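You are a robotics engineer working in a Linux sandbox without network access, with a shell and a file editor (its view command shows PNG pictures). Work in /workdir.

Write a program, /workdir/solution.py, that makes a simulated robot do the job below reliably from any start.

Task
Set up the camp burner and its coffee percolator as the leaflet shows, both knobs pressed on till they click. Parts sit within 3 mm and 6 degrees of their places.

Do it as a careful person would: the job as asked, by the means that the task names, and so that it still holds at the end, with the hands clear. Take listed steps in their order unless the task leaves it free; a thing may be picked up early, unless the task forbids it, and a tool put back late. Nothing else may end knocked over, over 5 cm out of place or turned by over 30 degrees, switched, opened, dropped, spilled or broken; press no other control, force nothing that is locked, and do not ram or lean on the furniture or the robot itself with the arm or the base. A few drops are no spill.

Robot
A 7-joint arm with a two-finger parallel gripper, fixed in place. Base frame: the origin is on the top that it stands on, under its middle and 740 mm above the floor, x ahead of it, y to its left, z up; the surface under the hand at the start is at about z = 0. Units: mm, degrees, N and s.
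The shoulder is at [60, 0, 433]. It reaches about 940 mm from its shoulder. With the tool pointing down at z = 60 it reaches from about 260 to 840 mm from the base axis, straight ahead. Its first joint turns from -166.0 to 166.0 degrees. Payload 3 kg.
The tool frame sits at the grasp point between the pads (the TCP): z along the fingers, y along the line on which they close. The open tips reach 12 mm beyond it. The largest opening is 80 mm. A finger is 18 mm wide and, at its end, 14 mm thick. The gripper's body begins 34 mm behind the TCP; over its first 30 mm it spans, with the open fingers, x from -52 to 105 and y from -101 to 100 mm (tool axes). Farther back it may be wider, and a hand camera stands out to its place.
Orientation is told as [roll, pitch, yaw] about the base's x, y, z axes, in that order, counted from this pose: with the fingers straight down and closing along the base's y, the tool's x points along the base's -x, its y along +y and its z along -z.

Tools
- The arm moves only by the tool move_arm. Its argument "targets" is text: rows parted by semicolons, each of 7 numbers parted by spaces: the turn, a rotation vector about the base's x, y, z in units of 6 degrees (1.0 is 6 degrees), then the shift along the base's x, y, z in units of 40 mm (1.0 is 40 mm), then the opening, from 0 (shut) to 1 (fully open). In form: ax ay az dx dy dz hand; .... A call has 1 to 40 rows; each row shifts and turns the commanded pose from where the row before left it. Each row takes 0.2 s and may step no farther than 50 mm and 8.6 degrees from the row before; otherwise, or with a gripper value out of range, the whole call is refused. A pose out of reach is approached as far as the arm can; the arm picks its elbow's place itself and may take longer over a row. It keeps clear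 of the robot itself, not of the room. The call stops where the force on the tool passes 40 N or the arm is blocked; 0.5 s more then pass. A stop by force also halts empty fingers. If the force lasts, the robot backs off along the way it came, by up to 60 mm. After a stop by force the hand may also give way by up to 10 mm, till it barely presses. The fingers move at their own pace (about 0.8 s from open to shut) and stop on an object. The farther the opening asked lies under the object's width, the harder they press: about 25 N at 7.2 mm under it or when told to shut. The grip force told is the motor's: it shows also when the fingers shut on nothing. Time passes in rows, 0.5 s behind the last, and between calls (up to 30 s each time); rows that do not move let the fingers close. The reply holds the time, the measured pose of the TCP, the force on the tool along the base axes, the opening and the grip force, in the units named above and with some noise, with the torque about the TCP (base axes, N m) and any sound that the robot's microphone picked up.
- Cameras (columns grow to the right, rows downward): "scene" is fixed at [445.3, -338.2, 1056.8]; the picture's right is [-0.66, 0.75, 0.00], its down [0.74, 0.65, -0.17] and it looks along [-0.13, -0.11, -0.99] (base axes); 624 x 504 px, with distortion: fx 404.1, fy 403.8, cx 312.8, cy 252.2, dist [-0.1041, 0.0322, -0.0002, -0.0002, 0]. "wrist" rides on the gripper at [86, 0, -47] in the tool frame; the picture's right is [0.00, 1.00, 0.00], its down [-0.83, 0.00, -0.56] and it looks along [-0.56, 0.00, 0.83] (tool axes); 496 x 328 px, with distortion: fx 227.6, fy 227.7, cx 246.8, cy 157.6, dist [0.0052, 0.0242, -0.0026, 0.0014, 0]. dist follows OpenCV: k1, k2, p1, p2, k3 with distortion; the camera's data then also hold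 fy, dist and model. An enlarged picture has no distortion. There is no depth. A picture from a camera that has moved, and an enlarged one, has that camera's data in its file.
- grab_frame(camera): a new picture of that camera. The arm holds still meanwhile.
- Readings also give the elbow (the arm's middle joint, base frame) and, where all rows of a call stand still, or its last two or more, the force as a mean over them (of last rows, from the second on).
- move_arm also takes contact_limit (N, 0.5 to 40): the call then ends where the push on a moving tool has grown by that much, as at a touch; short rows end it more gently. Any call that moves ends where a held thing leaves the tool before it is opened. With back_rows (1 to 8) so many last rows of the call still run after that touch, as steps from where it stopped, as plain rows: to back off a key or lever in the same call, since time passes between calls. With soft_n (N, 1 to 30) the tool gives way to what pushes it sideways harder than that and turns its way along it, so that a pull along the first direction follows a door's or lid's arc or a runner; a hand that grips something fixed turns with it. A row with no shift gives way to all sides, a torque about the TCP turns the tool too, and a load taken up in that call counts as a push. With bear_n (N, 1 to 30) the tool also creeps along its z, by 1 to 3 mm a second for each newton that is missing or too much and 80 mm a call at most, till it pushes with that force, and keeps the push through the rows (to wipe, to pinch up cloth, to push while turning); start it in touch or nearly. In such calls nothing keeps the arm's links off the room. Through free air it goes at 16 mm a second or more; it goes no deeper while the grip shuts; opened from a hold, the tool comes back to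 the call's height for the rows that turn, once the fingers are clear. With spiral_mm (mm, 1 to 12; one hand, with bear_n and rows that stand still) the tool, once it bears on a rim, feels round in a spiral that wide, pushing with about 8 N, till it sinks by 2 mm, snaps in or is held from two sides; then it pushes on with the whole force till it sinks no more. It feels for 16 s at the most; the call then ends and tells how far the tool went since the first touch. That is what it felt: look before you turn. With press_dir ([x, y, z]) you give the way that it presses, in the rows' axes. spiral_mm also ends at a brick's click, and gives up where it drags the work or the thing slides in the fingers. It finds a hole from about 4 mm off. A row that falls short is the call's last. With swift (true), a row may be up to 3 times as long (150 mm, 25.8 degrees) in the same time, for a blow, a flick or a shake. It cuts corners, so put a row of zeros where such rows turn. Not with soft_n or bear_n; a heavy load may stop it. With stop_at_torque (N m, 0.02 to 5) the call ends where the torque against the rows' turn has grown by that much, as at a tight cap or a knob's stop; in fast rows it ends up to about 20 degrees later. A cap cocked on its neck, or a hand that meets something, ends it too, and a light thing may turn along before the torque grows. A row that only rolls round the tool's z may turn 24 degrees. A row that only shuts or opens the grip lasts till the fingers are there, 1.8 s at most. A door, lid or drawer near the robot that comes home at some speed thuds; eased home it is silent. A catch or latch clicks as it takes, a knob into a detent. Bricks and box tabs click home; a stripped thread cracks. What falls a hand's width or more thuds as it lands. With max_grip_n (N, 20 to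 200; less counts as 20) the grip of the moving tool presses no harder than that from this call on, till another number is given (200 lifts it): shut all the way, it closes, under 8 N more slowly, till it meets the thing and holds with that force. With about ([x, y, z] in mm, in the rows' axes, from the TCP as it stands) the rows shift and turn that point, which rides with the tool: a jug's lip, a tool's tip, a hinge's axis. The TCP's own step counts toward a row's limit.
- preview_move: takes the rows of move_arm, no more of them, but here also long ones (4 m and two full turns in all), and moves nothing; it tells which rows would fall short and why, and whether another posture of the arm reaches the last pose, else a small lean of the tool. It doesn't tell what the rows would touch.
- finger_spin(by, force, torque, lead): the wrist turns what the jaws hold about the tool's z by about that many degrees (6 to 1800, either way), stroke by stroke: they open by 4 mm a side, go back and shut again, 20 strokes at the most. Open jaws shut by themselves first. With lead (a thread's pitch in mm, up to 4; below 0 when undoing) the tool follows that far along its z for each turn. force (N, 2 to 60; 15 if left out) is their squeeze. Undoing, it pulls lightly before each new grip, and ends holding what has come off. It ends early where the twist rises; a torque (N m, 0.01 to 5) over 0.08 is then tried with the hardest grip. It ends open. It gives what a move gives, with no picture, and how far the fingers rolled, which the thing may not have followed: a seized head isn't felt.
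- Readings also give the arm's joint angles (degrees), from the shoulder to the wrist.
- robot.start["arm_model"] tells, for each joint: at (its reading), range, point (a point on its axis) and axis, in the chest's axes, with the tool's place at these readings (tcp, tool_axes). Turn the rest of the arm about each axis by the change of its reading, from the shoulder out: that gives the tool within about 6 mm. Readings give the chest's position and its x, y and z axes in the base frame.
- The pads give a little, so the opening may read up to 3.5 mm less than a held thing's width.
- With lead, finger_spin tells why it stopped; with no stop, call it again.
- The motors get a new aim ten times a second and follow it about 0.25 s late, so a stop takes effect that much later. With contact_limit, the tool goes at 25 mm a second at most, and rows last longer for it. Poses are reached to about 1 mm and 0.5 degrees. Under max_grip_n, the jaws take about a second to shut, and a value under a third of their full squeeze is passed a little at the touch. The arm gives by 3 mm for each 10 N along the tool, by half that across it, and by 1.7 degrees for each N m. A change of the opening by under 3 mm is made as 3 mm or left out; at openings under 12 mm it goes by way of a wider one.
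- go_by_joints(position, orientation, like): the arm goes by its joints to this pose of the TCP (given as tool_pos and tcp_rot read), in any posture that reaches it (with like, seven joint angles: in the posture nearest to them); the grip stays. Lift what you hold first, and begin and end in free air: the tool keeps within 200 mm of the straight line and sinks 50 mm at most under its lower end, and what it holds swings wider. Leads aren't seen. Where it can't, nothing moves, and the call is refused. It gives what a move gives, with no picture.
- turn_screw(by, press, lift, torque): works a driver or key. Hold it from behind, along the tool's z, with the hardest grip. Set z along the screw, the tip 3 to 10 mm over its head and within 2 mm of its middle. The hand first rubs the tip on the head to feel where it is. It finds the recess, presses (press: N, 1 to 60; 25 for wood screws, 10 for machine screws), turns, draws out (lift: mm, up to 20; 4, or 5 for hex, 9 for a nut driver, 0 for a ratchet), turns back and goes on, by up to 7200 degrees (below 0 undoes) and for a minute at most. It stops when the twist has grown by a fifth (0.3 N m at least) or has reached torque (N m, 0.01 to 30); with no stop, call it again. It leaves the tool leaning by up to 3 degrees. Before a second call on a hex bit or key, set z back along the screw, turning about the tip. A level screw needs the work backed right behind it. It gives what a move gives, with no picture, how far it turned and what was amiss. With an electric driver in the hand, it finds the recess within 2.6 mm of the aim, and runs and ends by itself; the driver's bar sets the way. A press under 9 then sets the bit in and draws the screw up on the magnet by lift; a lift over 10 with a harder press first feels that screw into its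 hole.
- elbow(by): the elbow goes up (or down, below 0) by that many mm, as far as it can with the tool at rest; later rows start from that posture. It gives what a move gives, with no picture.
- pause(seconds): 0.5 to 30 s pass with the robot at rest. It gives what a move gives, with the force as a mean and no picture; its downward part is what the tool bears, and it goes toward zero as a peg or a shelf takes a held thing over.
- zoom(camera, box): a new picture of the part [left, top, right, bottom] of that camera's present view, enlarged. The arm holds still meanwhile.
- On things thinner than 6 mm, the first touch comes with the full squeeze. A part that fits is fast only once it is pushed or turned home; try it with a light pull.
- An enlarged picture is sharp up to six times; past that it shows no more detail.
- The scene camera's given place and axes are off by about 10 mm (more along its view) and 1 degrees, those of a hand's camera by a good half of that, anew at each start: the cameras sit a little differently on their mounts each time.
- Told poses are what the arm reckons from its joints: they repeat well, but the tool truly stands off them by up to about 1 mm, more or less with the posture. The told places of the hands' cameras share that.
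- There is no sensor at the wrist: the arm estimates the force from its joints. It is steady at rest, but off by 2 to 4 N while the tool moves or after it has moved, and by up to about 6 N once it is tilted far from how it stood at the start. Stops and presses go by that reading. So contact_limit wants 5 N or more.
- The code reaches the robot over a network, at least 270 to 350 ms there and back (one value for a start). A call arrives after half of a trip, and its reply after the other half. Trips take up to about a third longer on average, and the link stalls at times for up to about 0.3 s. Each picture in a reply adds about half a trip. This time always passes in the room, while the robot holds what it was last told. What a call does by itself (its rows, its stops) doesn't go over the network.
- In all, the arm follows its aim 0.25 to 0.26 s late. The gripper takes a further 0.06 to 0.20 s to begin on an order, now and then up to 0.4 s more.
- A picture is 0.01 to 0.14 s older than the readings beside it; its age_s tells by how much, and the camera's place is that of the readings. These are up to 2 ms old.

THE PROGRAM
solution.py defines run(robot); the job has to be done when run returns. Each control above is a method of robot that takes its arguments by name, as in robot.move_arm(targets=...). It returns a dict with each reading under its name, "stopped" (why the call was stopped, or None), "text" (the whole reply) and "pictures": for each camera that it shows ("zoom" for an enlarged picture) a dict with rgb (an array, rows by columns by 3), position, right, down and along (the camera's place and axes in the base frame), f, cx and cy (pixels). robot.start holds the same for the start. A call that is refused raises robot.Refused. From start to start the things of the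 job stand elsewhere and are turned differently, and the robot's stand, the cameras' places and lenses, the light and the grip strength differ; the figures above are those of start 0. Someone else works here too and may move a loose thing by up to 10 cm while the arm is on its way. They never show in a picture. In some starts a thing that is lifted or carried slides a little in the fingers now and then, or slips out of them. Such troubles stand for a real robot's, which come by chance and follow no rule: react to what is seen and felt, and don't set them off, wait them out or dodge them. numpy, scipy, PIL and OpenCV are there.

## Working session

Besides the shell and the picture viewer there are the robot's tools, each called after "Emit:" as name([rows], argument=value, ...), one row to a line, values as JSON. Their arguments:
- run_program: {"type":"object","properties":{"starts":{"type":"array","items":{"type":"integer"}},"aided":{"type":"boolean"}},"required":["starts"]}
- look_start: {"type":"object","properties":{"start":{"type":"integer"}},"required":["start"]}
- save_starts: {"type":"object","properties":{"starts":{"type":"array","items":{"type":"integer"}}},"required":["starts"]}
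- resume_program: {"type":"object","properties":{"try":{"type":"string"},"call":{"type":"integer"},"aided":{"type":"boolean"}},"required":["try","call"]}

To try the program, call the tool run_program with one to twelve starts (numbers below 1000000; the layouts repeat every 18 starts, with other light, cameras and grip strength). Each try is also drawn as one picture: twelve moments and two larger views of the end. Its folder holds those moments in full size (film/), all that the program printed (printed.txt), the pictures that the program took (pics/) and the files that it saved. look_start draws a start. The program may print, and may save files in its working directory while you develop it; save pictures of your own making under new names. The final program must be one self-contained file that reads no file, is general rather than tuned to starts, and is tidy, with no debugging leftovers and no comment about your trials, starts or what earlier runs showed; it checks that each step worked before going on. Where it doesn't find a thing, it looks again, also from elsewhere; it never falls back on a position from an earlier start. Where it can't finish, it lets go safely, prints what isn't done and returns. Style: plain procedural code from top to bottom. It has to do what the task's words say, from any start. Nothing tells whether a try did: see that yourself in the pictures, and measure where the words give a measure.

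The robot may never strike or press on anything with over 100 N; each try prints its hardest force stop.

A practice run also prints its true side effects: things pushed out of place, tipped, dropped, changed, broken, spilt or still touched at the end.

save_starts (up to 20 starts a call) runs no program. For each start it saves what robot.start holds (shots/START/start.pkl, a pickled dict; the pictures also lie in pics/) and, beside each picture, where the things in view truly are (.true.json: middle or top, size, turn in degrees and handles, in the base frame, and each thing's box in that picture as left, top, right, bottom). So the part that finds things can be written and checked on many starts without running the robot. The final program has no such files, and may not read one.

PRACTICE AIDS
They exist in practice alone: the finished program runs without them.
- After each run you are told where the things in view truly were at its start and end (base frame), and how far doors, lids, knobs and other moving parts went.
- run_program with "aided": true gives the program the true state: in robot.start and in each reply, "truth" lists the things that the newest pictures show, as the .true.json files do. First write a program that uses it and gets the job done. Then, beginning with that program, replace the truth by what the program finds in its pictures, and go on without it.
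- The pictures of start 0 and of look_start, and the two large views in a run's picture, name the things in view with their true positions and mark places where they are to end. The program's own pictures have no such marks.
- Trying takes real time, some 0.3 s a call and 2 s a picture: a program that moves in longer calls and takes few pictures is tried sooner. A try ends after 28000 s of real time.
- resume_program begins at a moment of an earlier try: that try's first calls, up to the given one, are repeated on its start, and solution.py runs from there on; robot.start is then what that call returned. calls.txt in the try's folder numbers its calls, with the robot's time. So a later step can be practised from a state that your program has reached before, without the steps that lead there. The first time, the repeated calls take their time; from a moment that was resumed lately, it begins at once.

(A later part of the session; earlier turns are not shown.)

```bash
cd /workdir && cat src/d_vision.py
```

```text
# ---------------------------------------------------------------- pictures

def told_camera(picture):
    pose = shift(*picture['position'])
    axes = np.stack([picture['right'], picture['down'], picture['along']], 1)
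    pose[:3, :3] = Rotation.from_matrix(axes).as_matrix()
    return pose


def make_view(picture):
    """A picture without distortion and in nearly linear light, with its camera's data."""
    rgb, centre = np.asarray(picture['rgb']), np.array([picture['cx'], picture['cy']])
    lens = np.array([[picture['f'], 0, centre[0]], [0, picture.get('fy', picture['f']), centre[1]], [0, 0, 1]])
    if np.any(picture.get('dist')):
        plain = np.array([[picture['f'], 0, centre[0]], [0, picture['f'], centre[1]], [0, 0, 1]])
        maps = cv2.initUndistortRectifyMap(lens, np.array(picture['dist']), None, plain, rgb.shape[1::-1], cv2.CV_32F)
        rgb = cv2.remap(rgb, *maps, cv2.INTER_CUBIC, borderMode=cv2.BORDER_REPLICATE)
    light = cv2.GaussianBlur((rgb.astype(np.float32) / 255) ** 1.8, (0, 0), 0.9)
    tones = cv2.cvtColor(cv2.GaussianBlur(rgb.astype(np.float32) / 255, (0, 0), 0.6), cv2.COLOR_RGB2HSV)
    tones[..., 0] = (tones[..., 0] + 60) % 360 - 60
    view = SimpleNamespace(light=light, tones=tones, told=told_camera(picture), f=picture['f'], centre=centre,
                           size=np.array(rgb.shape[1::-1]), width=S.width, maps={})
    view.tool = view.told @ np.linalg.inv(S.mount)
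    view.load = (S.held, view.tool @ S.grip) if S.held else None
    view.number, view.rgb = S.count, rgb  #dev
    return view


def camera(view):
    return view.told @ S.mount_error


def project(view, points):
    """Pixels and depths of points."""
    own = apply(np.linalg.inv(camera(view)), points)
    depth = np.maximum(own[..., 2:], 1)
    return own[..., :2] / depth * view.f + view.centre, depth[..., 0]


def inside(view, pixels):
    return ((pixels > 3) & (pixels < view.size - 4)).all(-1)


def sample(view, image, points):
    """The values of an image of the view at points in the room; zero outside it."""
    pixels = project(view, points)[0]
    column, row = (np.clip(pixels[..., i] + 0.5, 0, view.size[i] - 1).astype(np.int32) for i in (0, 1))
    return image[row, column] * inside(view, pixels)


def snapshot():
    return make_view(S.robot.grab_frame(camera='wrist')['pictures']['wrist'])


def close_up(points, margin):
    """An enlarged picture of the hand camera that holds the points and so many mm round them."""
    lens = S.robot.start['pictures']['wrist']
    size = np.array(lens['rgb'].shape[1::-1])
    own = apply(np.linalg.inv(S.tool @ S.mount @ S.mount_error), points)
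    depth = np.maximum(own[:, 2:], 20)
    pixels = np.clip(own[:, :2] / depth * lens['f'] + [lens['cx'], lens['cy']], 0, size)
    span = np.ptp(pixels, axis=0) + 2 * margin * lens['f'] / np.median(depth)
    span = np.round(size * np.clip((span / size).max(), 1 / 6, 1))
    corner = np.round(np.clip((pixels.min(0) + pixels.max(0) - span) / 2, 0, size - span))
    box = [int(value) for value in (*corner, *(corner + span))]
    return make_view(S.robot.zoom(camera='wrist', box=box)['pictures']['zoom'])


FINGER_SHAPE = [slab([(-1, 12), (15, 12), (16, -5), (26, -22), (26, -34), (9, -34), (9, -20), (-1, -7)],
                     9.5, turn(z=90), drawn=False)]


def fingers(view):
    return [view.tool @ turn(z=side) @ shift(y=view.width / 2) for side in (0, 180)]


def in_sight(view, name, pose, points):
    """Which points of a thing neither it, nor other things, nor the fingers hide."""
    eye = camera(view)[:3, 3]
    screens = [(solids_of(name, pose), pose)]
    screens += [(SHAPES[kind(other)], at) for other, at in S.things.items() if other not in (name, S.held)
                and other != 'rack' and (other in LARGE or distance(at, pose) < 200)]
    screens += [(FINGER_SHAPE, at) for at in fingers(view)]
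    if view.load and view.load[0] != name:
        screens.append((SHAPES[kind(view.load[0])], view.load[1]))
    seen = inside(view, project(view, points)[0])
    for solids, at in screens:
        if seen.any():
            seen[seen] = ~hidden(solids, at, points[seen], eye)
    return seen


def visible_edges(view, name, pose, pixels_apart):
    """Points and directions, in a thing's own frame, of its edges that a view should show."""
    eye = apply(np.linalg.inv(pose), camera(view)[:3, 3])
    points, directions = outline(solids_of(name, pose), eye, max(0.7, pixels_apart * np.linalg.norm(eye) / view.f))
    seen = in_sight(view, name, pose, apply(pose, points))
    return points[seen], directions[seen]


def edge_pixels(view, pose, points, directions):
    """Pixels, normals in the picture and depths of a thing's edge points."""
    pixels, depth = project(view, apply(pose, points))
    along = unit(project(view, apply(pose, points + 0.05 * directions))[0] - pixels)
    return pixels, along[:, ::-1] * [-1, 1], depth


# ---------------------------------------------------------------- matching edges

def balance(normals):
    """Weights for edge points, with which a few edges across a thing count beside many along it."""
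    doubled = (normals[:, 0] + 1j * normals[:, 1]) ** 2
    weights = 1 / (1.15 + (doubled * doubled.mean().conjugate()).real)
    return weights / weights.mean()


def nearest_edges(view, pixels, normals, reach):
    """How many pixels along its normal each point lies from an edge, and how clear that edge is (0 to 1)."""
    steps = np.arange(-int(reach) - 3, int(reach) + 4, dtype=np.float32)
    profile = 0
    for aside in (-1.5, 0, 1.5):
        at = (pixels + aside * normals[:, ::-1] * [-1, 1])[:, None] + normals[:, None] * steps[:, None]
        profile += cv2.remap(view.light, at.astype(np.float32), None, cv2.INTER_LINEAR, borderMode=cv2.BORDER_REPLICATE)
    slope = np.linalg.norm(profile[:, 2:] - profile[:, :-2], axis=2)
    before, middle, after = slope[:, :-2], slope[:, 1:-1], slope[:, 2:]
    contrast = middle / np.sqrt(np.linalg.norm(profile[:, 2:-2], axis=2) + 0.1)
    clear = np.clip((contrast - 0.02) / 0.08, 0, 1.5) * ((middle >= before) & (middle > after))
    best = np.arange(len(pixels)), (clear * np.exp(-0.5 * (steps[2:-2] / (0.6 * reach)) ** 2)).argmax(1)
    bend = np.minimum(before[best] - 2 * middle[best] + after[best], -1e-6)
    offsets = steps[2:-2][best[1]] + np.clip(0.5 * (before[best] - after[best]) / bend, -0.5, 0.5)
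    return offsets, np.minimum(clear[best], 1)


def edge_maps(view, scale):
    """For twelve directions, how near each pixel of the reduced picture is to an edge across it."""
    if scale not in view.maps:
        image = cv2.resize(view.light, None, fx=1 / scale, fy=1 / scale, interpolation=cv2.INTER_AREA)
        dx, dy = (cv2.Sobel(image, cv2.CV_32F, *order) for order in ((1, 0), (0, 1)))
        norm = 1.8 * (3 * np.linalg.norm(image, axis=2) + 0.1)
        xx, xy, yy = ((a * b).sum(2) / norm for a, b in ((dx, dx), (dx, dy), (dy, dy)))
        maps = []
        for angle in np.arange(12) * np.pi / 12:
            c, s = float(np.cos(angle)), float(np.sin(angle))
            across = np.sqrt(np.abs(c * c * xx + 2 * c * s * xy + s * s * yy))
            along = np.sqrt(np.abs(s * s * xx - 2 * c * s * xy + c * c * yy))
            strength = np.maximum(across - 2 * along - 0.01, 0)
            maps.append(np.pad(cv2.GaussianBlur(strength / (strength + 0.05), (0, 0), 0.7), 1))
        view.maps[scale] = np.array(maps)
    return view.maps[scale]


def sweep(view, name, pose, offsets, pitch):
    """How well a thing's edges match with it shifted by each offset; these lie so many mm apart."""
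    depth = project(view, pose[:3, 3])[1]
    scale = max(1, int(0.8 * pitch * view.f / depth + 0.5))
    points, directions = visible_edges(view, name, pose, max(3, 2 * scale))
    if len(points) < 8:
        return np.zeros(len(offsets))
    maps = edge_maps(view, scale)
    normals = edge_pixels(view, pose, points, directions)[1]
    layers = np.round(np.arctan2(normals[:, 1], normals[:, 0]) * 12 / np.pi).astype(int) % 12
    pixels = (project(view, apply(pose, points) + offsets[:, None])[0] + 0.5) / scale + 1
    column, row = (np.clip(pixels[..., i], 0, maps.shape[2 - i] - 1).astype(np.int32) for i in (0, 1))
    return maps[layers, row, column] @ balance(normals) / (len(points) + 4)


def fit(views, name, pose, spread, reach, axes=np.eye(3)):
    """Draws a thing's edges onto those of views, from a reach of so many mm down to a pixel or two.

    spread tells how far the pose may be off: mm along, then degrees about the given axes.
    Returns the pose, the share of its edges that were found, and the information on the pose.
    """
    frame = np.kron(np.eye(2), axes)
    prior, start = frame @ np.diag(1 / np.square(spread, dtype=float)) @ frame.T, pose
    for index, coarseness in enumerate([*np.linspace(1, 0, 8), 0, 0]):
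        if index % 4 == 0:
            edges = [(view, *visible_edges(view, name, pose, 4)) for view in views]
            edges = [entry for entry in edges if len(entry[1]) >= 12]
            if not edges:
                return start, 0.0, np.zeros((6, 6))
        information, pull, shares = 0, prior @ difference(pose, start), []
        for view, points, directions in edges:
            pixel_reach = 2 * max(0.5 * reach * view.f / project(view, start[:3, 3])[1], 1) ** coarseness
            pixels, normals, depth = edge_pixels(view, pose, points, directions)
            offsets, clear = nearest_edges(view, pixels, normals, pixel_reach)
            slant = (normals * (pixels - view.centre)).sum(1, keepdims=True) / view.f
            push = np.hstack([normals, -slant]) @ camera(view)[:3, :3].T * (view.f / depth)[:, None]
            effect = np.hstack([push, np.radians(np.cross(points @ pose[:3, :3].T, push))])
            weights = clear / (1 + (2.5 * offsets / pixel_reach) ** 2) ** 2 / pixel_reach ** 2
            information = information + effect.T @ (effect * weights[:, None])
            pull = pull + effect.T @ (weights * offsets)
            shares.extend(balance(normals) * clear * np.exp(-0.5 * offsets ** 2))
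        pose = moved(pose, np.linalg.solve(information + prior, pull))
    return pose, float(np.mean(shares)), information


def match(views, name, starts, reach, spread, axes=np.eye(3), pitch=1.0, depth=0):
    """The best fit from several starts, each tried up to reach mm along the first two axes and depth along the third."""
    steps = np.arange(-reach, reach + 0.1, pitch)
    offsets = lattice(steps, steps, np.arange(-depth, depth + 0.1, pitch)) @ axes.T
    scores = np.array([sum(sweep(view, name, start, offsets, pitch) for view in views) for start in starts])
    fits = [fit(views, name, shift(*offsets[scores[index].argmax()]) @ starts[index], spread, 1.5 * pitch, axes)
            for index in np.argsort(-scores.max(1))[:4]]
    return max(fits, key=lambda result: result[1])


# ---------------------------------------------------------------- telling the things apart

# The least and the most hue (degrees), saturation and brightness of each thing.
SILVER, BLUE, DARK = ((-60, 0, 0.27), (300, 0.24, 1)), ((205, 0.2, 0), (248, 1, 1)), ((-60, 0, 0), (300, 0.45, 0.38))
PAINTS = {'burner': ((85, 0.09, 0.12), (175, 0.5, 0.7)), 'pot': BLUE, 'lid': BLUE, 'knobbed lid': BLUE,
          'gas knob': ((-20, 0.42, 0.2), (16, 1, 1)), 'lid knob': ((20, 0.5, 0.25), (37, 1, 1)),
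          'burner head': ((35, 0.53, 0.2), (60, 1, 1)), 'burner cap': ((-60, 0, 0), (300, 0.25, 0.4)),
          'basket': SILVER, 'spreader plate': SILVER, 'pump stem': SILVER, 'stem foot': SILVER,
          'support': DARK, 'full rack': DARK, 'board': ((26, 0.18, 0.22), (52, 0.52, 1))}
# The height of the rim by which each thing is best known.
MAIN_RIM = {'gas knob': 14, 'burner head': 26, 'burner cap': 13, 'support': 44, 'pot': 120, 'pump stem': 3,
            'basket': 38, 'spreader plate': 3, 'lid': 8, 'lid knob': 13, 'knobbed lid': 8}
# The tilts at which a fallen part may rest, each with the tilt under which it falls to the rest before it.
RESTS = {'gas knob': {90: 45, 180: 103}, 'burner head': {45: 10, 90: 78, 180: 102}, 'burner cap': {90: 72, 180: 92},
         'support': {90: 5}, 'pot': {92: 25, 180: 135}, 'pump stem': {101: 20}, 'basket': {90: 50, 180: 112},
         'spreader plate': {160: 76, 180: 170}, 'lid': {160: 75, 180: 170}, 'lid knob': {95: 38, 180: 92},
         'knobbed lid': {140: 60}}
KEYED = ('burner', 'support', 'pot', 'full rack')


def painted(view, name):
    """A mask of the pixels that have a thing's colour."""
    return cv2.inRange(view.tones, *PAINTS[kind(name)]) > 0


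def covered(view, without=()):
    """A mask of the pixels that the fingers and the known things take up."""
    mask = np.zeros(view.size[::-1], np.uint8)
    skins = [skin_of(name, pose) for name, pose in S.things.items() if name not in (*LARGE, 'rack', S.held, *without)]
    for skin in skins + [apply(pose, surface(FINGER_SHAPE, 20)) for pose in fingers(view)]:
        cv2.fillConvexPoly(mask, cv2.convexHull(project(view, skin)[0].astype(np.int32)), 1)
    return mask > 0


def share_in_sight(view, name, pose):
    """How much of a thing's edges neither the picture's border nor anything else hides."""
    eye, solids = camera(view)[:3, 3], solids_of(name, pose)
    points = apply(pose, outline(solids, apply(np.linalg.inv(pose), eye), 3)[0])
    return in_sight(view, name, pose, points[~hidden(solids, pose, points, eye)]).mean()


def likeness(view, name, pose, quality):
    """The quality of a fit, lowered if the thing's colour isn't there or little of it is in sight.

    The rack's wooden ring is told from the lid knob by its dark hole.
    """
    skin = SKINS[kind(name)]
    skin = skin[in_sight(view, name, pose, apply(pose, skin))]
    middle, rim = (sample(view, view.tones[..., 2], apply(pose, circle(radius, 15, 2))).mean() for radius in (5, 14))
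    if not len(skin) or name == 'lid knob' and not astray(pose) and middle < 0.65 * rim:
        return 0.0
    colour = sample(view, painted(view, name), apply(pose, skin * (1 if name == 'full rack' else [0.9, 0.9, 1]))).mean()
    return quality * min(1, colour / 0.55) * min(1, share_in_sight(view, name, pose) / 0.65)


def turned_to_handle(view, pose):
    """The pot's pose turned to where its dark handle shows, if it shows."""
    yaws = np.arange(0, 360, 3)
    bar = np.vstack([spaced(a, b, 5) for a, b in loop(np.array([(54, 0, 104), (72, 0, 102), (78, 0, 52), (56, 0, 40)]))[:3]])
    points = np.array([apply(pose @ turn(z=yaw), bar) for yaw in yaws])
    seen = ~hidden(SHAPES['pot'][:1], pose, points.reshape(-1, 3), camera(view)[:3, 3]).reshape(len(yaws), -1)
    shade = np.log(sample(view, view.tones[..., 2], points) + 0.03)
    darker = np.minimum(np.roll(shade, 3, 0), np.roll(shade, -3, 0)) - shade
    scores = (np.tanh(3 * darker) * sample(view, painted(view, 'support'), points) * seen).sum(1)
    return pose @ turn(z=yaws[scores.argmax()]) if scores.max() > 5 else pose


def stances(view, name, pose, feet, most_lean=0):
    """Poses with the foot at given heights, level or leaning, that keep a part's main rim on its line of sight."""
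    eye, height = camera(view)[:3, 3], MAIN_RIM[kind(name)]
    sight = apply(pose, (0, 0, height)) - eye
    step = min(7, 330 / SKINS[kind(name)][:, 2].max())
    leans = [turn(*axis) for lean in np.arange(step, most_lean, step) for axis in circle(lean, 0, 1.2 * step)]
    return [shift(*(eye + sight * (foot + lean[2, 2] * height - eye[2]) / sight[2])) @ lean
            @ turn(z=heading(pose)) @ shift(z=-height) for lean in leans or [np.eye(4)] for foot in feet]


def match_rack(view, support, pitch):
    """The best fit of the full rack to a view in which one of its supports seems to stand so, either way round."""
    starts = [shift(*support[:2, 3], BOARD) @ turn(z=heading(support) + yaw) @ flip @ np.linalg.inv(holder)
              for yaw in (0, -3, 3, -6, 6) for holder in HOLDERS.values()
              for flip in (np.eye(4), turn(z=180), shift(x=-15) @ turn(z=180))]
    return match([view], 'full rack', starts, 6, [9, 9, 0.7, 0.3, 0.3, 4], pitch=pitch)


def wood_share(view, name, pose):
    """How much of the ground round a part is a board's wood."""
    around = circle(RADII[kind(name)] + 6, pose[2, 3] if tilt(pose) < 26 else 4, 3) + middle_of(name, pose) * [1, 1, 0]
    around = around[in_sight(view, name, pose, around)]
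    return sample(view, painted(view, 'board'), around).mean() if len(around) > 8 else 0.5


def measure_loose(view, name, pose):
    """The pose of a part near the given one, on the table, a board or a board's edge, and how like the part it looks."""
    spin = 5 if kind(name) in KEYED else 0.01
    if name == 'full rack':
        best = match_rack(view, pose, 1.5)
    elif astray(pose):
        best = match([view], name, [pose], 2, [1, 1, 0.2, 0.4, 0.4, 1], camera(view)[:3, :3])
    elif kind(name) == 'support':
        near = distance(camera(view), pose) < 220
        best, farther = (match([view], name, [pose], reach, [2, 2, 0.5, 0.5, 0.5, 1]) for reach in (5 if near else 1, 9))
        if farther[1] > best[1] + 0.2:
            best = farther
    else:
        wood = wood_share(view, name, pose)
        starts = stances(view, name, pose, [BOARD] if wood > 0.8 else [0, BOARD])
        best = match([view], name, starts, 5, [9, 9, 0.7, 0.5, 0.5, spin])
        starts = stances(view, name, best[0], [5.5], 12 if name == 'pot' else 25) + [pose]
        leaning = match([view], name, starts, 4, [9, 9, 1.5, 5, 5, spin])
        if leaning[1] > best[1] + (0.15 if wood > 0.8 else 0.04):
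            best = leaning
    if name == 'pot' and not astray(pose):
        best = match([view], name, [turned_to_handle(view, best[0]) @ turn(z=yaw) for yaw in (0, -2, 2)], 1, [2, 2, 1, 1, 1, 3])
    return best[0], likeness(view, name, *best[:2])


def attitudes(name, tilts):
    """Poses that tip a part about its middle by the given angles to every side."""
    keyed, step = kind(name) in KEYED, np.clip(300 / SIZES[kind(name)], 8, 18)
    return np.array([turn(z=yaw) @ turn(y=angle) @ turn(z=spin) @ shift(*-CENTRES[kind(name)]) for angle in tilts
                     for yaw in np.linspace(0, 360, int((1 if keyed else np.sin(np.radians(angle))) * 360 / step) + 1, False)
                     for spin in ((0, 90, 270) if kind(name) == 'support' and angle > 45 else (90,))])


def on_the_ground(name, poses):
    """The poses shifted so that the part's lowest point is at height zero."""
    lowest = (poses[:, 2, :3] @ SKINS[kind(name)].T).min(1) + poses[:, 2, 3]
    return shifted(poses, np.outer(lowest, [0, 0, -1]))


def measure_any_way(views, name, middle):
    """The pose of a part that lies any way up near a place, and how like the part it looks in views from all round.

    The pose that explains the most edges wins; one that would hang in the air counts less.
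    """
    step, results = np.clip(300 / SIZES[kind(name)], 9, 18), []
    for tilts in np.array_split(np.linspace(0, 180, int(180 / step) + 1), 6):
        pose = match(views, name, shift(*middle) @ attitudes(name, tilts), 16, [9] * 6, pitch=4, depth=12)[0]
        if kind(name) in KEYED:
            pose = match(views, name, [pose @ turn(z=yaw) for yaw in range(0, 360, 8)], 2, [4] * 6, pitch=2)[0]
        about = middle_of(name, pose)
        starts = [shift(*about) @ turn(*axis) @ shift(*-about) @ pose for axis in [np.zeros(3), *circle(3.5, 0, 3)]]
        pose, quality, _ = match(views, name, starts, 3, [4] * 6, pitch=1.5, depth=4.5)
        lowest, wood = skin_of(name, pose)[:, 2].min(), np.mean([wood_share(view, name, pose) for view in views])
        score = np.mean([likeness(view, name, pose, quality) for view in views]) * (lowest > -3)
        resting = BOARD * (wood > 0.85) - 2.5 < lowest < BOARD * (wood > 0.1) + 2.5
        edges = sum(len(visible_edges(view, name, pose, 4)[0]) for view in views)
        results.append(((score - 0.3) * edges * (1 if resting else 0.6), pose, score))
    note('  any way', *('%.0f:%.2f/%.0f' % (tilt(pose), score, evidence) for evidence, pose, score in results))  #dev
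    return max(results, key=lambda entry: entry[0])[1:]


def likely_poses(view, name):
    """Where a view may show a thing that isn't known yet, as likeness and pose, the likeliest first."""
    any_way, racked = name in S.fallen, name == 'full rack'
    cue = 'support' if racked else 'stem foot' if name == 'pump stem' and not any_way else kind(name)
    mask, wood = painted(view, cue) & ~covered(view, S.built if name == 'burner' else ()), painted(view, 'board')
    skin = SKINS[cue][::len(SKINS[cue]) // 30] * [0.8, 0.8, 1]
    ways = [turn(z=yaw) for yaw in range(0, 360, 15 if racked else 360)]
    if any_way:
        ways = on_the_ground(name, attitudes(name, [0, *RESTS[cue]]))
    steps, tiles, found = np.arange(-30, 30, 2.5), np.arange(-600, 601, 60), []
    for tile in lattice(tiles, tiles, [0 if name == 'burner' else 6]):
        place, offsets = shift(*tile + S.middle), lattice(steps, steps, [0])
        if np.linalg.norm(tile) > (620 if any_way else 520) or not inside(view, project(view, place[:3, 3])[0]):
            continue
        if racked:
            offsets = offsets[sample(view, wood, apply(place, circle(28, 0, 8)) + offsets[:, None]).mean(1) > 0.45]
        for pose in place @ ways:
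            shares = sample(view, mask, apply(pose, skin) + offsets[:, None]).mean(1)
            fitting = np.flatnonzero(shares > 0.35)
            if len(fitting):
                scores = sweep(view, cue, pose, offsets[fitting], 2.5) * np.minimum(shares[fitting], 0.7)
                found.append((scores.max(), shift(*offsets[fitting[scores.argmax()]]) @ pose))
    results, tried = [], []
    for _, pose in sorted(found, key=lambda entry: -entry[0]):
        if len(tried) < 5 + 3 * any_way and all(np.linalg.norm(middle_of(cue, pose) - other) > 20 for other in tried):
            starts = [pose @ turn(z=yaw) for yaw in range(0, 360, 8 if cue in KEYED else 360)]
            lean = 5 if any_way else 0.5
            pose, quality, _ = match([view], cue, starts, 7.5, [9, 9, 6, lean, lean, 5], pitch=1.5)
            tried.append(middle_of(cue, pose))
            if racked:
                pose, quality, _ = match_rack(view, pose, 2.0)
            results.append((likeness(view, name if racked else cue, pose, quality), pose if any_way else upright(pose)))
    return sorted(results, key=lambda entry: -entry[0])


def leaflet_pose(views):
    """How well views show the leaflet, a white sheet that leans back from the burner, and its pose."""
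    whites = [(np.log(view.tones[..., 2] * (1 - view.tones[..., 1]) + 0.02) + 4) * ~covered(view) for view in views]
    inner, outer = (apply(SHEET, np.vstack([spaced(a, b, np.linalg.norm(b - a) / 14)
                                            for a, b in rectangle(210 + rim, 150 + rim, 0)['segments']]))
                    for rim in (-6, 7))
    offsets, found = lattice(range(-240, 241, 6), range(120, 380, 6), [0]), []
    for yaw in np.arange(0, 360, 2.5):
        frame, scores = shift(*S.middle) @ turn(z=yaw), 0
        for view, white in zip(views, whites):
            within, without = (sample(view, white, apply(frame, rim + offsets[:, None])) for rim in (inner, outer))
            scores += ((np.tanh(4 * (within - without)) - 0.5) * (within * without > 0)).mean(1)
        found.append((scores.max(), frame @ shift(*offsets[scores.argmax()])))
    score, pose = max(found, key=lambda entry: entry[0])
    return score, upright(fit(views[-1:], 'leaflet', pose, [9, 9, 0.5, 0.1, 0.1, 3], 10)[0])
```

```bash
cd /workdir && cat src/e_find.py
```

```text
# ---------------------------------------------------------------- looking round

def choose(tools, costs):
    """The given tool poses that the arm can take in free air, the cheapest first."""
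    joints, miss = solve(tools)
    tools, joints, costs = tools[miss < 0.5], joints[miss < 0.5], costs[miss < 0.5]
    if not len(tools):
        return tools
    room = free_room(tools, joints)
    costs = costs + strain(joints) + 0.15 * np.linalg.norm(joints - S.joints, axis=1) + 10 / np.maximum(room, 1)
    return tools[[index for index in np.argsort(costs) if room[index] > 12]]


def look_at(target, span, toward=(0, 0, -1), side=None):
    """Points the hand camera at a place from so far, along a direction and with its picture's right to a side."""
    tools = np.array([turn(z=yaw) @ DOWN @ turn(y=pitch) for yaw in range(0, 360, 15) for pitch in (34, 22, 10, -2, -12)])
    cameras = tools @ S.mount
    tools[:, :3, 3] = target - span * cameras[:, :3, 2] - cameras[:, :3, 3]
    costs = 4 * np.linalg.norm(cameras[:, :3, 2] - unit(np.array(toward, float)), axis=1)
    if side is not None:
        costs += 2 * np.linalg.norm(cameras[:, :3, 0] - side, axis=1)
    return any(travel(tool) for tool in choose(tools, costs)[:3])


def calibrate(views):
    """Finds how the hand camera sits on its mount, and the burner's pose, from views of the burner."""
    slack = np.diag(np.square([0.3, 0.3, 0.3, 0.1, 0.1, 0.1]))
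    for reach in (24, 4.5, 0):
        burner, sightings = S.things['burner'], []
        for view in views:
            steps = np.arange(-reach, reach + 1, 1.5)
            offsets = lattice(steps, steps, steps[::3]) @ camera(view)[:3, :3].T
            start = shift(*offsets[sweep(view, 'burner', burner, offsets, 1.5).argmax()]) @ burner
            starts = [start @ turn(z=yaw) for yaw in (np.arange(-6, 6.1, 1.5) if reach else [0])]
            pose, quality, information = match([view], 'burner', starts, 1, [9, 9, 9, 0.7, 0.7, 4])
            if quality > 0.5:
                weight = np.linalg.inv(np.linalg.inv(information + 1e-6 * np.eye(6)) + slack)
                sightings.append((camera(view), pose, np.linalg.cholesky(weight).T))
        if len(sightings) < 3:
            return False

        def misfit(x):
            stands, mount = moved(burner, x[:6]), moved(np.eye(4), x[6:])
            errors = [weight @ difference(eye @ np.linalg.inv(eye @ mount) @ stands, pose)
                      for eye, pose, weight in sightings]
            return np.concatenate(errors + [stands[2, [0, 1, 3]] / [0.003, 0.003, 1], x[6:] / [15, 15, 15, 1, 1, 1]])

        x = least_squares(misfit, np.zeros(12), loss='soft_l1').x
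        S.things['burner'] = upright(moved(burner, x[:6]))
        S.mount_error = S.mount_error @ moved(np.eye(4), x[6:])
    note('mount', difference(np.eye(4), S.mount_error).round(2), 'misfit', np.abs(misfit(x)).max().round(1))  #dev
    return np.median(np.abs(misfit(x))) < 1.5


def start_up(robot):
    S.robot, S.held, S.grip, S.clicked, S.built = robot, None, None, False, ['burner']
    S.aim, S.opening, S.tight = shift(z=-1e4), 80.0, False
    S.sought, S.fallen, S.refuted = list(FINDING_ORDER), {}, []
    read_arm(robot.start)
    take_readings(robot.start)
    S.mount = np.linalg.inv(S.tool) @ told_camera(robot.start['pictures']['wrist'])
    S.mount_error = np.eye(4)


def find_burner(around):
    """Looks for the burner near a place; returns an enlarged view of it and its pose, or None."""
    for offset in [np.zeros(3), *circle(130, 0, 200)[::2]]:
        if look_at(around + offset, 460):
            for score, pose in likely_poses(snapshot(), 'burner')[:2]:
                view = close_up(skin_of('burner', pose), 25)
                pose, quality, _ = match([view], 'burner', [pose @ turn(z=yaw) for yaw in (0, -4, 4)], 6, [9, 9, 9, 1, 1, 4])
                note('burner %.2f %.2f' % (score, likeness(view, 'burner', pose, quality)))  #dev
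                if likeness(view, 'burner', pose, quality) > 0.55:
                    return view, upright(pose)
    return None


def get_bearings():
    """Finds the burner and the leaflet, and gauges the hand camera on the way; False if that fails."""
    scene = told_camera(S.robot.start['pictures']['scene'])
    S.middle = scene[:3, 3] - scene[:3, 2] * scene[2, 3] / scene[2, 2]
    glide(shift(z=max(0, 390 - S.tool[2, 3])) @ S.tool, 20)
    found = find_burner(S.middle)
    if found is None:
        return False
    views, burner, overviews = [found[0]], found[1], []
    S.things['burner'], S.middle = burner, burner[:3, 3] * [1, 1, 0]
    for side in (1, -1):
        if look_at(S.middle, 460, side=side * burner[:3, 1]):
            overviews.append(snapshot())
            views.append(close_up(skin_of('burner', burner), 25))
            break
    for angle in range(0, 720, 100):
        side = (burner @ turn(z=angle))[:3, 1]
        if look_at(apply(burner, (0, 0, 48)), 235, side=side):
            views.append(close_up(skin_of('burner', burner), 25))
        if len(views) >= 5 and calibrate(views):
            break
    else:
        return False
    S.middle = S.things['burner'][:3, 3] * [1, 1, 0]
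    for side in (1, -1, 1):
        score, pose = leaflet_pose(overviews or [snapshot()])
        note('leaflet %.2f' % score)  #dev
        if score > 0.125:
            break
        if look_at(S.middle, 520, side=side * burner[:3, 1]):
            overviews.append(snapshot())
    S.things['leaflet'] = pose
    return score > 0.08


FINDING_ORDER = ('pot', 'lid', 'full rack', 'gas knob', 'lid knob', 'burner head', 'basket', 'spreader plate',
                 'pump stem', 'burner cap')
# Places to look from, along the row of things and toward the leaflet.
STATIONS = [(230, 0, 0), (-230, 0, 0), (0, 0, 0), (310, -70, 0), (-310, -70, 0), (160, -110, 0), (-160, -110, 0),
            (290, 70, 0), (-290, 70, 0)]


def remember(name, pose):
    if name == 'full rack':
        S.things.update({support: pose @ holder for support, holder in HOLDERS.items()})
    S.things[name.replace('full ', '')] = pose
    S.sought.remove(name)
    S.fallen.pop(name, None)


def lose(name, middle):
    """Forgets a part's pose, and notes the place near which it may now lie any way up."""
    note('LOSE', name, middle.round())  #dev
    S.things.pop(name, None)
    S.sought.append(name)
    S.fallen[name] = middle
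    S.refuted = [middle_of('rack', S.things['rack'] @ RING)] if name == 'lid knob' else []


def recognise(view, name, pose, least):
    """Adds a thing to the known ones if an enlarged view shows it near a pose."""
    pose, score = measure_loose(view, name, pose)
    note('  seen', name, '%.2f' % score, error(name, pose))  #dev
    if score > least:
        remember(name, pose)


def locate(name, middle):
    """Looks at a place from three sides, and adds a fallen part to the known things if it lies there."""
    if name not in S.sought or any(np.linalg.norm(middle - other) < 12 for other in S.refuted):
        return
    size = SIZES[kind(name)]
    views = [close_up(middle + (size + 18) * np.vstack([np.eye(3), -np.eye(3)]), 0) for angle in (0, 120, 240)
             if look_at(middle, 230 + 1.3 * size, turn(z=angle)[:3, :3] @ (1, 0, -1.8))]
    pose, score = measure_any_way(views, name, middle) if len(views) > 1 else (np.eye(4), 0)
    note('located', name, '%.2f' % score, middle.round(), error(name, pose))  #dev
    if score > 0.45 and all(np.linalg.norm(middle_of(name, pose) - other) > 8 for other in S.refuted[:name == 'lid knob']):
        remember(name, pose)
    elif len(S.sought) == 1:
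        S.refuted.append(middle)


def scan(view, least=0.55, hopeful=0.33):
    """Looks more closely at the places of a wide view where a sought thing may be."""
    sightings = []
    for name in list(S.sought):
        for score, pose in likely_poses(view, name)[:3]:
            if score > hopeful and name in S.sought:
                note(' zoom for', name, '%.2f' % score)  #dev
                near = close_up(skin_of(name, pose), 75 if name == 'full rack' else 30)
                for score, pose in [(score, pose)] if name == 'full rack' else likely_poses(near, name)[:1]:
                    if name not in S.fallen:
                        recognise(near, name, pose, least)
                    elif score > least - 0.17:
                        sightings.append((score, name, middle_of(name, pose)))
    for _, name, middle in sorted(sightings, key=lambda entry: -entry[0]):
        locate(name, middle)


def search():
    """Looks where parts have fallen, then from place to place, until every part is known.

    In the last round, a part that is still missing may lie any way up.
    """
    row = shift(*S.middle) @ turn(z=heading(S.things['leaflet']))
    for name, middle in list(S.fallen.items()):
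        locate(name, middle)
    for least, hopeful, span in ((0.57, 0.42, 420), (0.5, 0.3, 350), (0.5, 0.3, 480)):
        for place in [*S.fallen.values(), *apply(row, STATIONS)]:
            if S.sought and look_at(place * [1, 1, 0], span):
                scan(snapshot(), least, hopeful)
        if span == 350:
            S.fallen = {name: S.fallen.get(name, S.middle) for name in S.sought if name != 'full rack'}


def look_again(name, least=0.45):
    """Measures a loose part anew in an enlarged view, or forgets it if it has gone from its place."""
    known = S.things[name]
    pose, score = measure_loose(close_up(skin_of(name, known), 15), name, known)
    note('look', name, '%.2f' % score, error(name, pose))  #dev
    if score > least * (0.6 if name in HOLDERS or astray(known) else 1):
        S.things[name] = pose
    else:
        lose(name, middle_of(name, known))
    return name in S.things


def review(view):
    """Checks that the loose parts in a wide view are still in their places."""
    for name in SEATS:
        if name in S.things and name not in S.built and share_in_sight(view, name, S.things[name]) > 0.9:
            pose, quality, _ = fit([view], name, S.things[name], [2, 2, 1, 1, 1, 1], 3)
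            if likeness(view, name, pose, quality) < 0.3:
                look_again(name, 0.35)


def inspect(name):
    """Looks down on a part and its neighbours, and searches for what has gone; returns the view, or None."""
    for _ in range(3):
        if name not in S.things:
            search()
        if name not in S.things or not any(look_at(S.things[name][:3, 3], span) for span in (330, 400)):
            return None
        view, known = snapshot(), set(S.things)
        review(view)
        if name in S.things:
            look_again(name)
        gone = known - set(S.things)
        scan(view)
        if not gone:
            break
        search()
    return view if name in S.things else None
```

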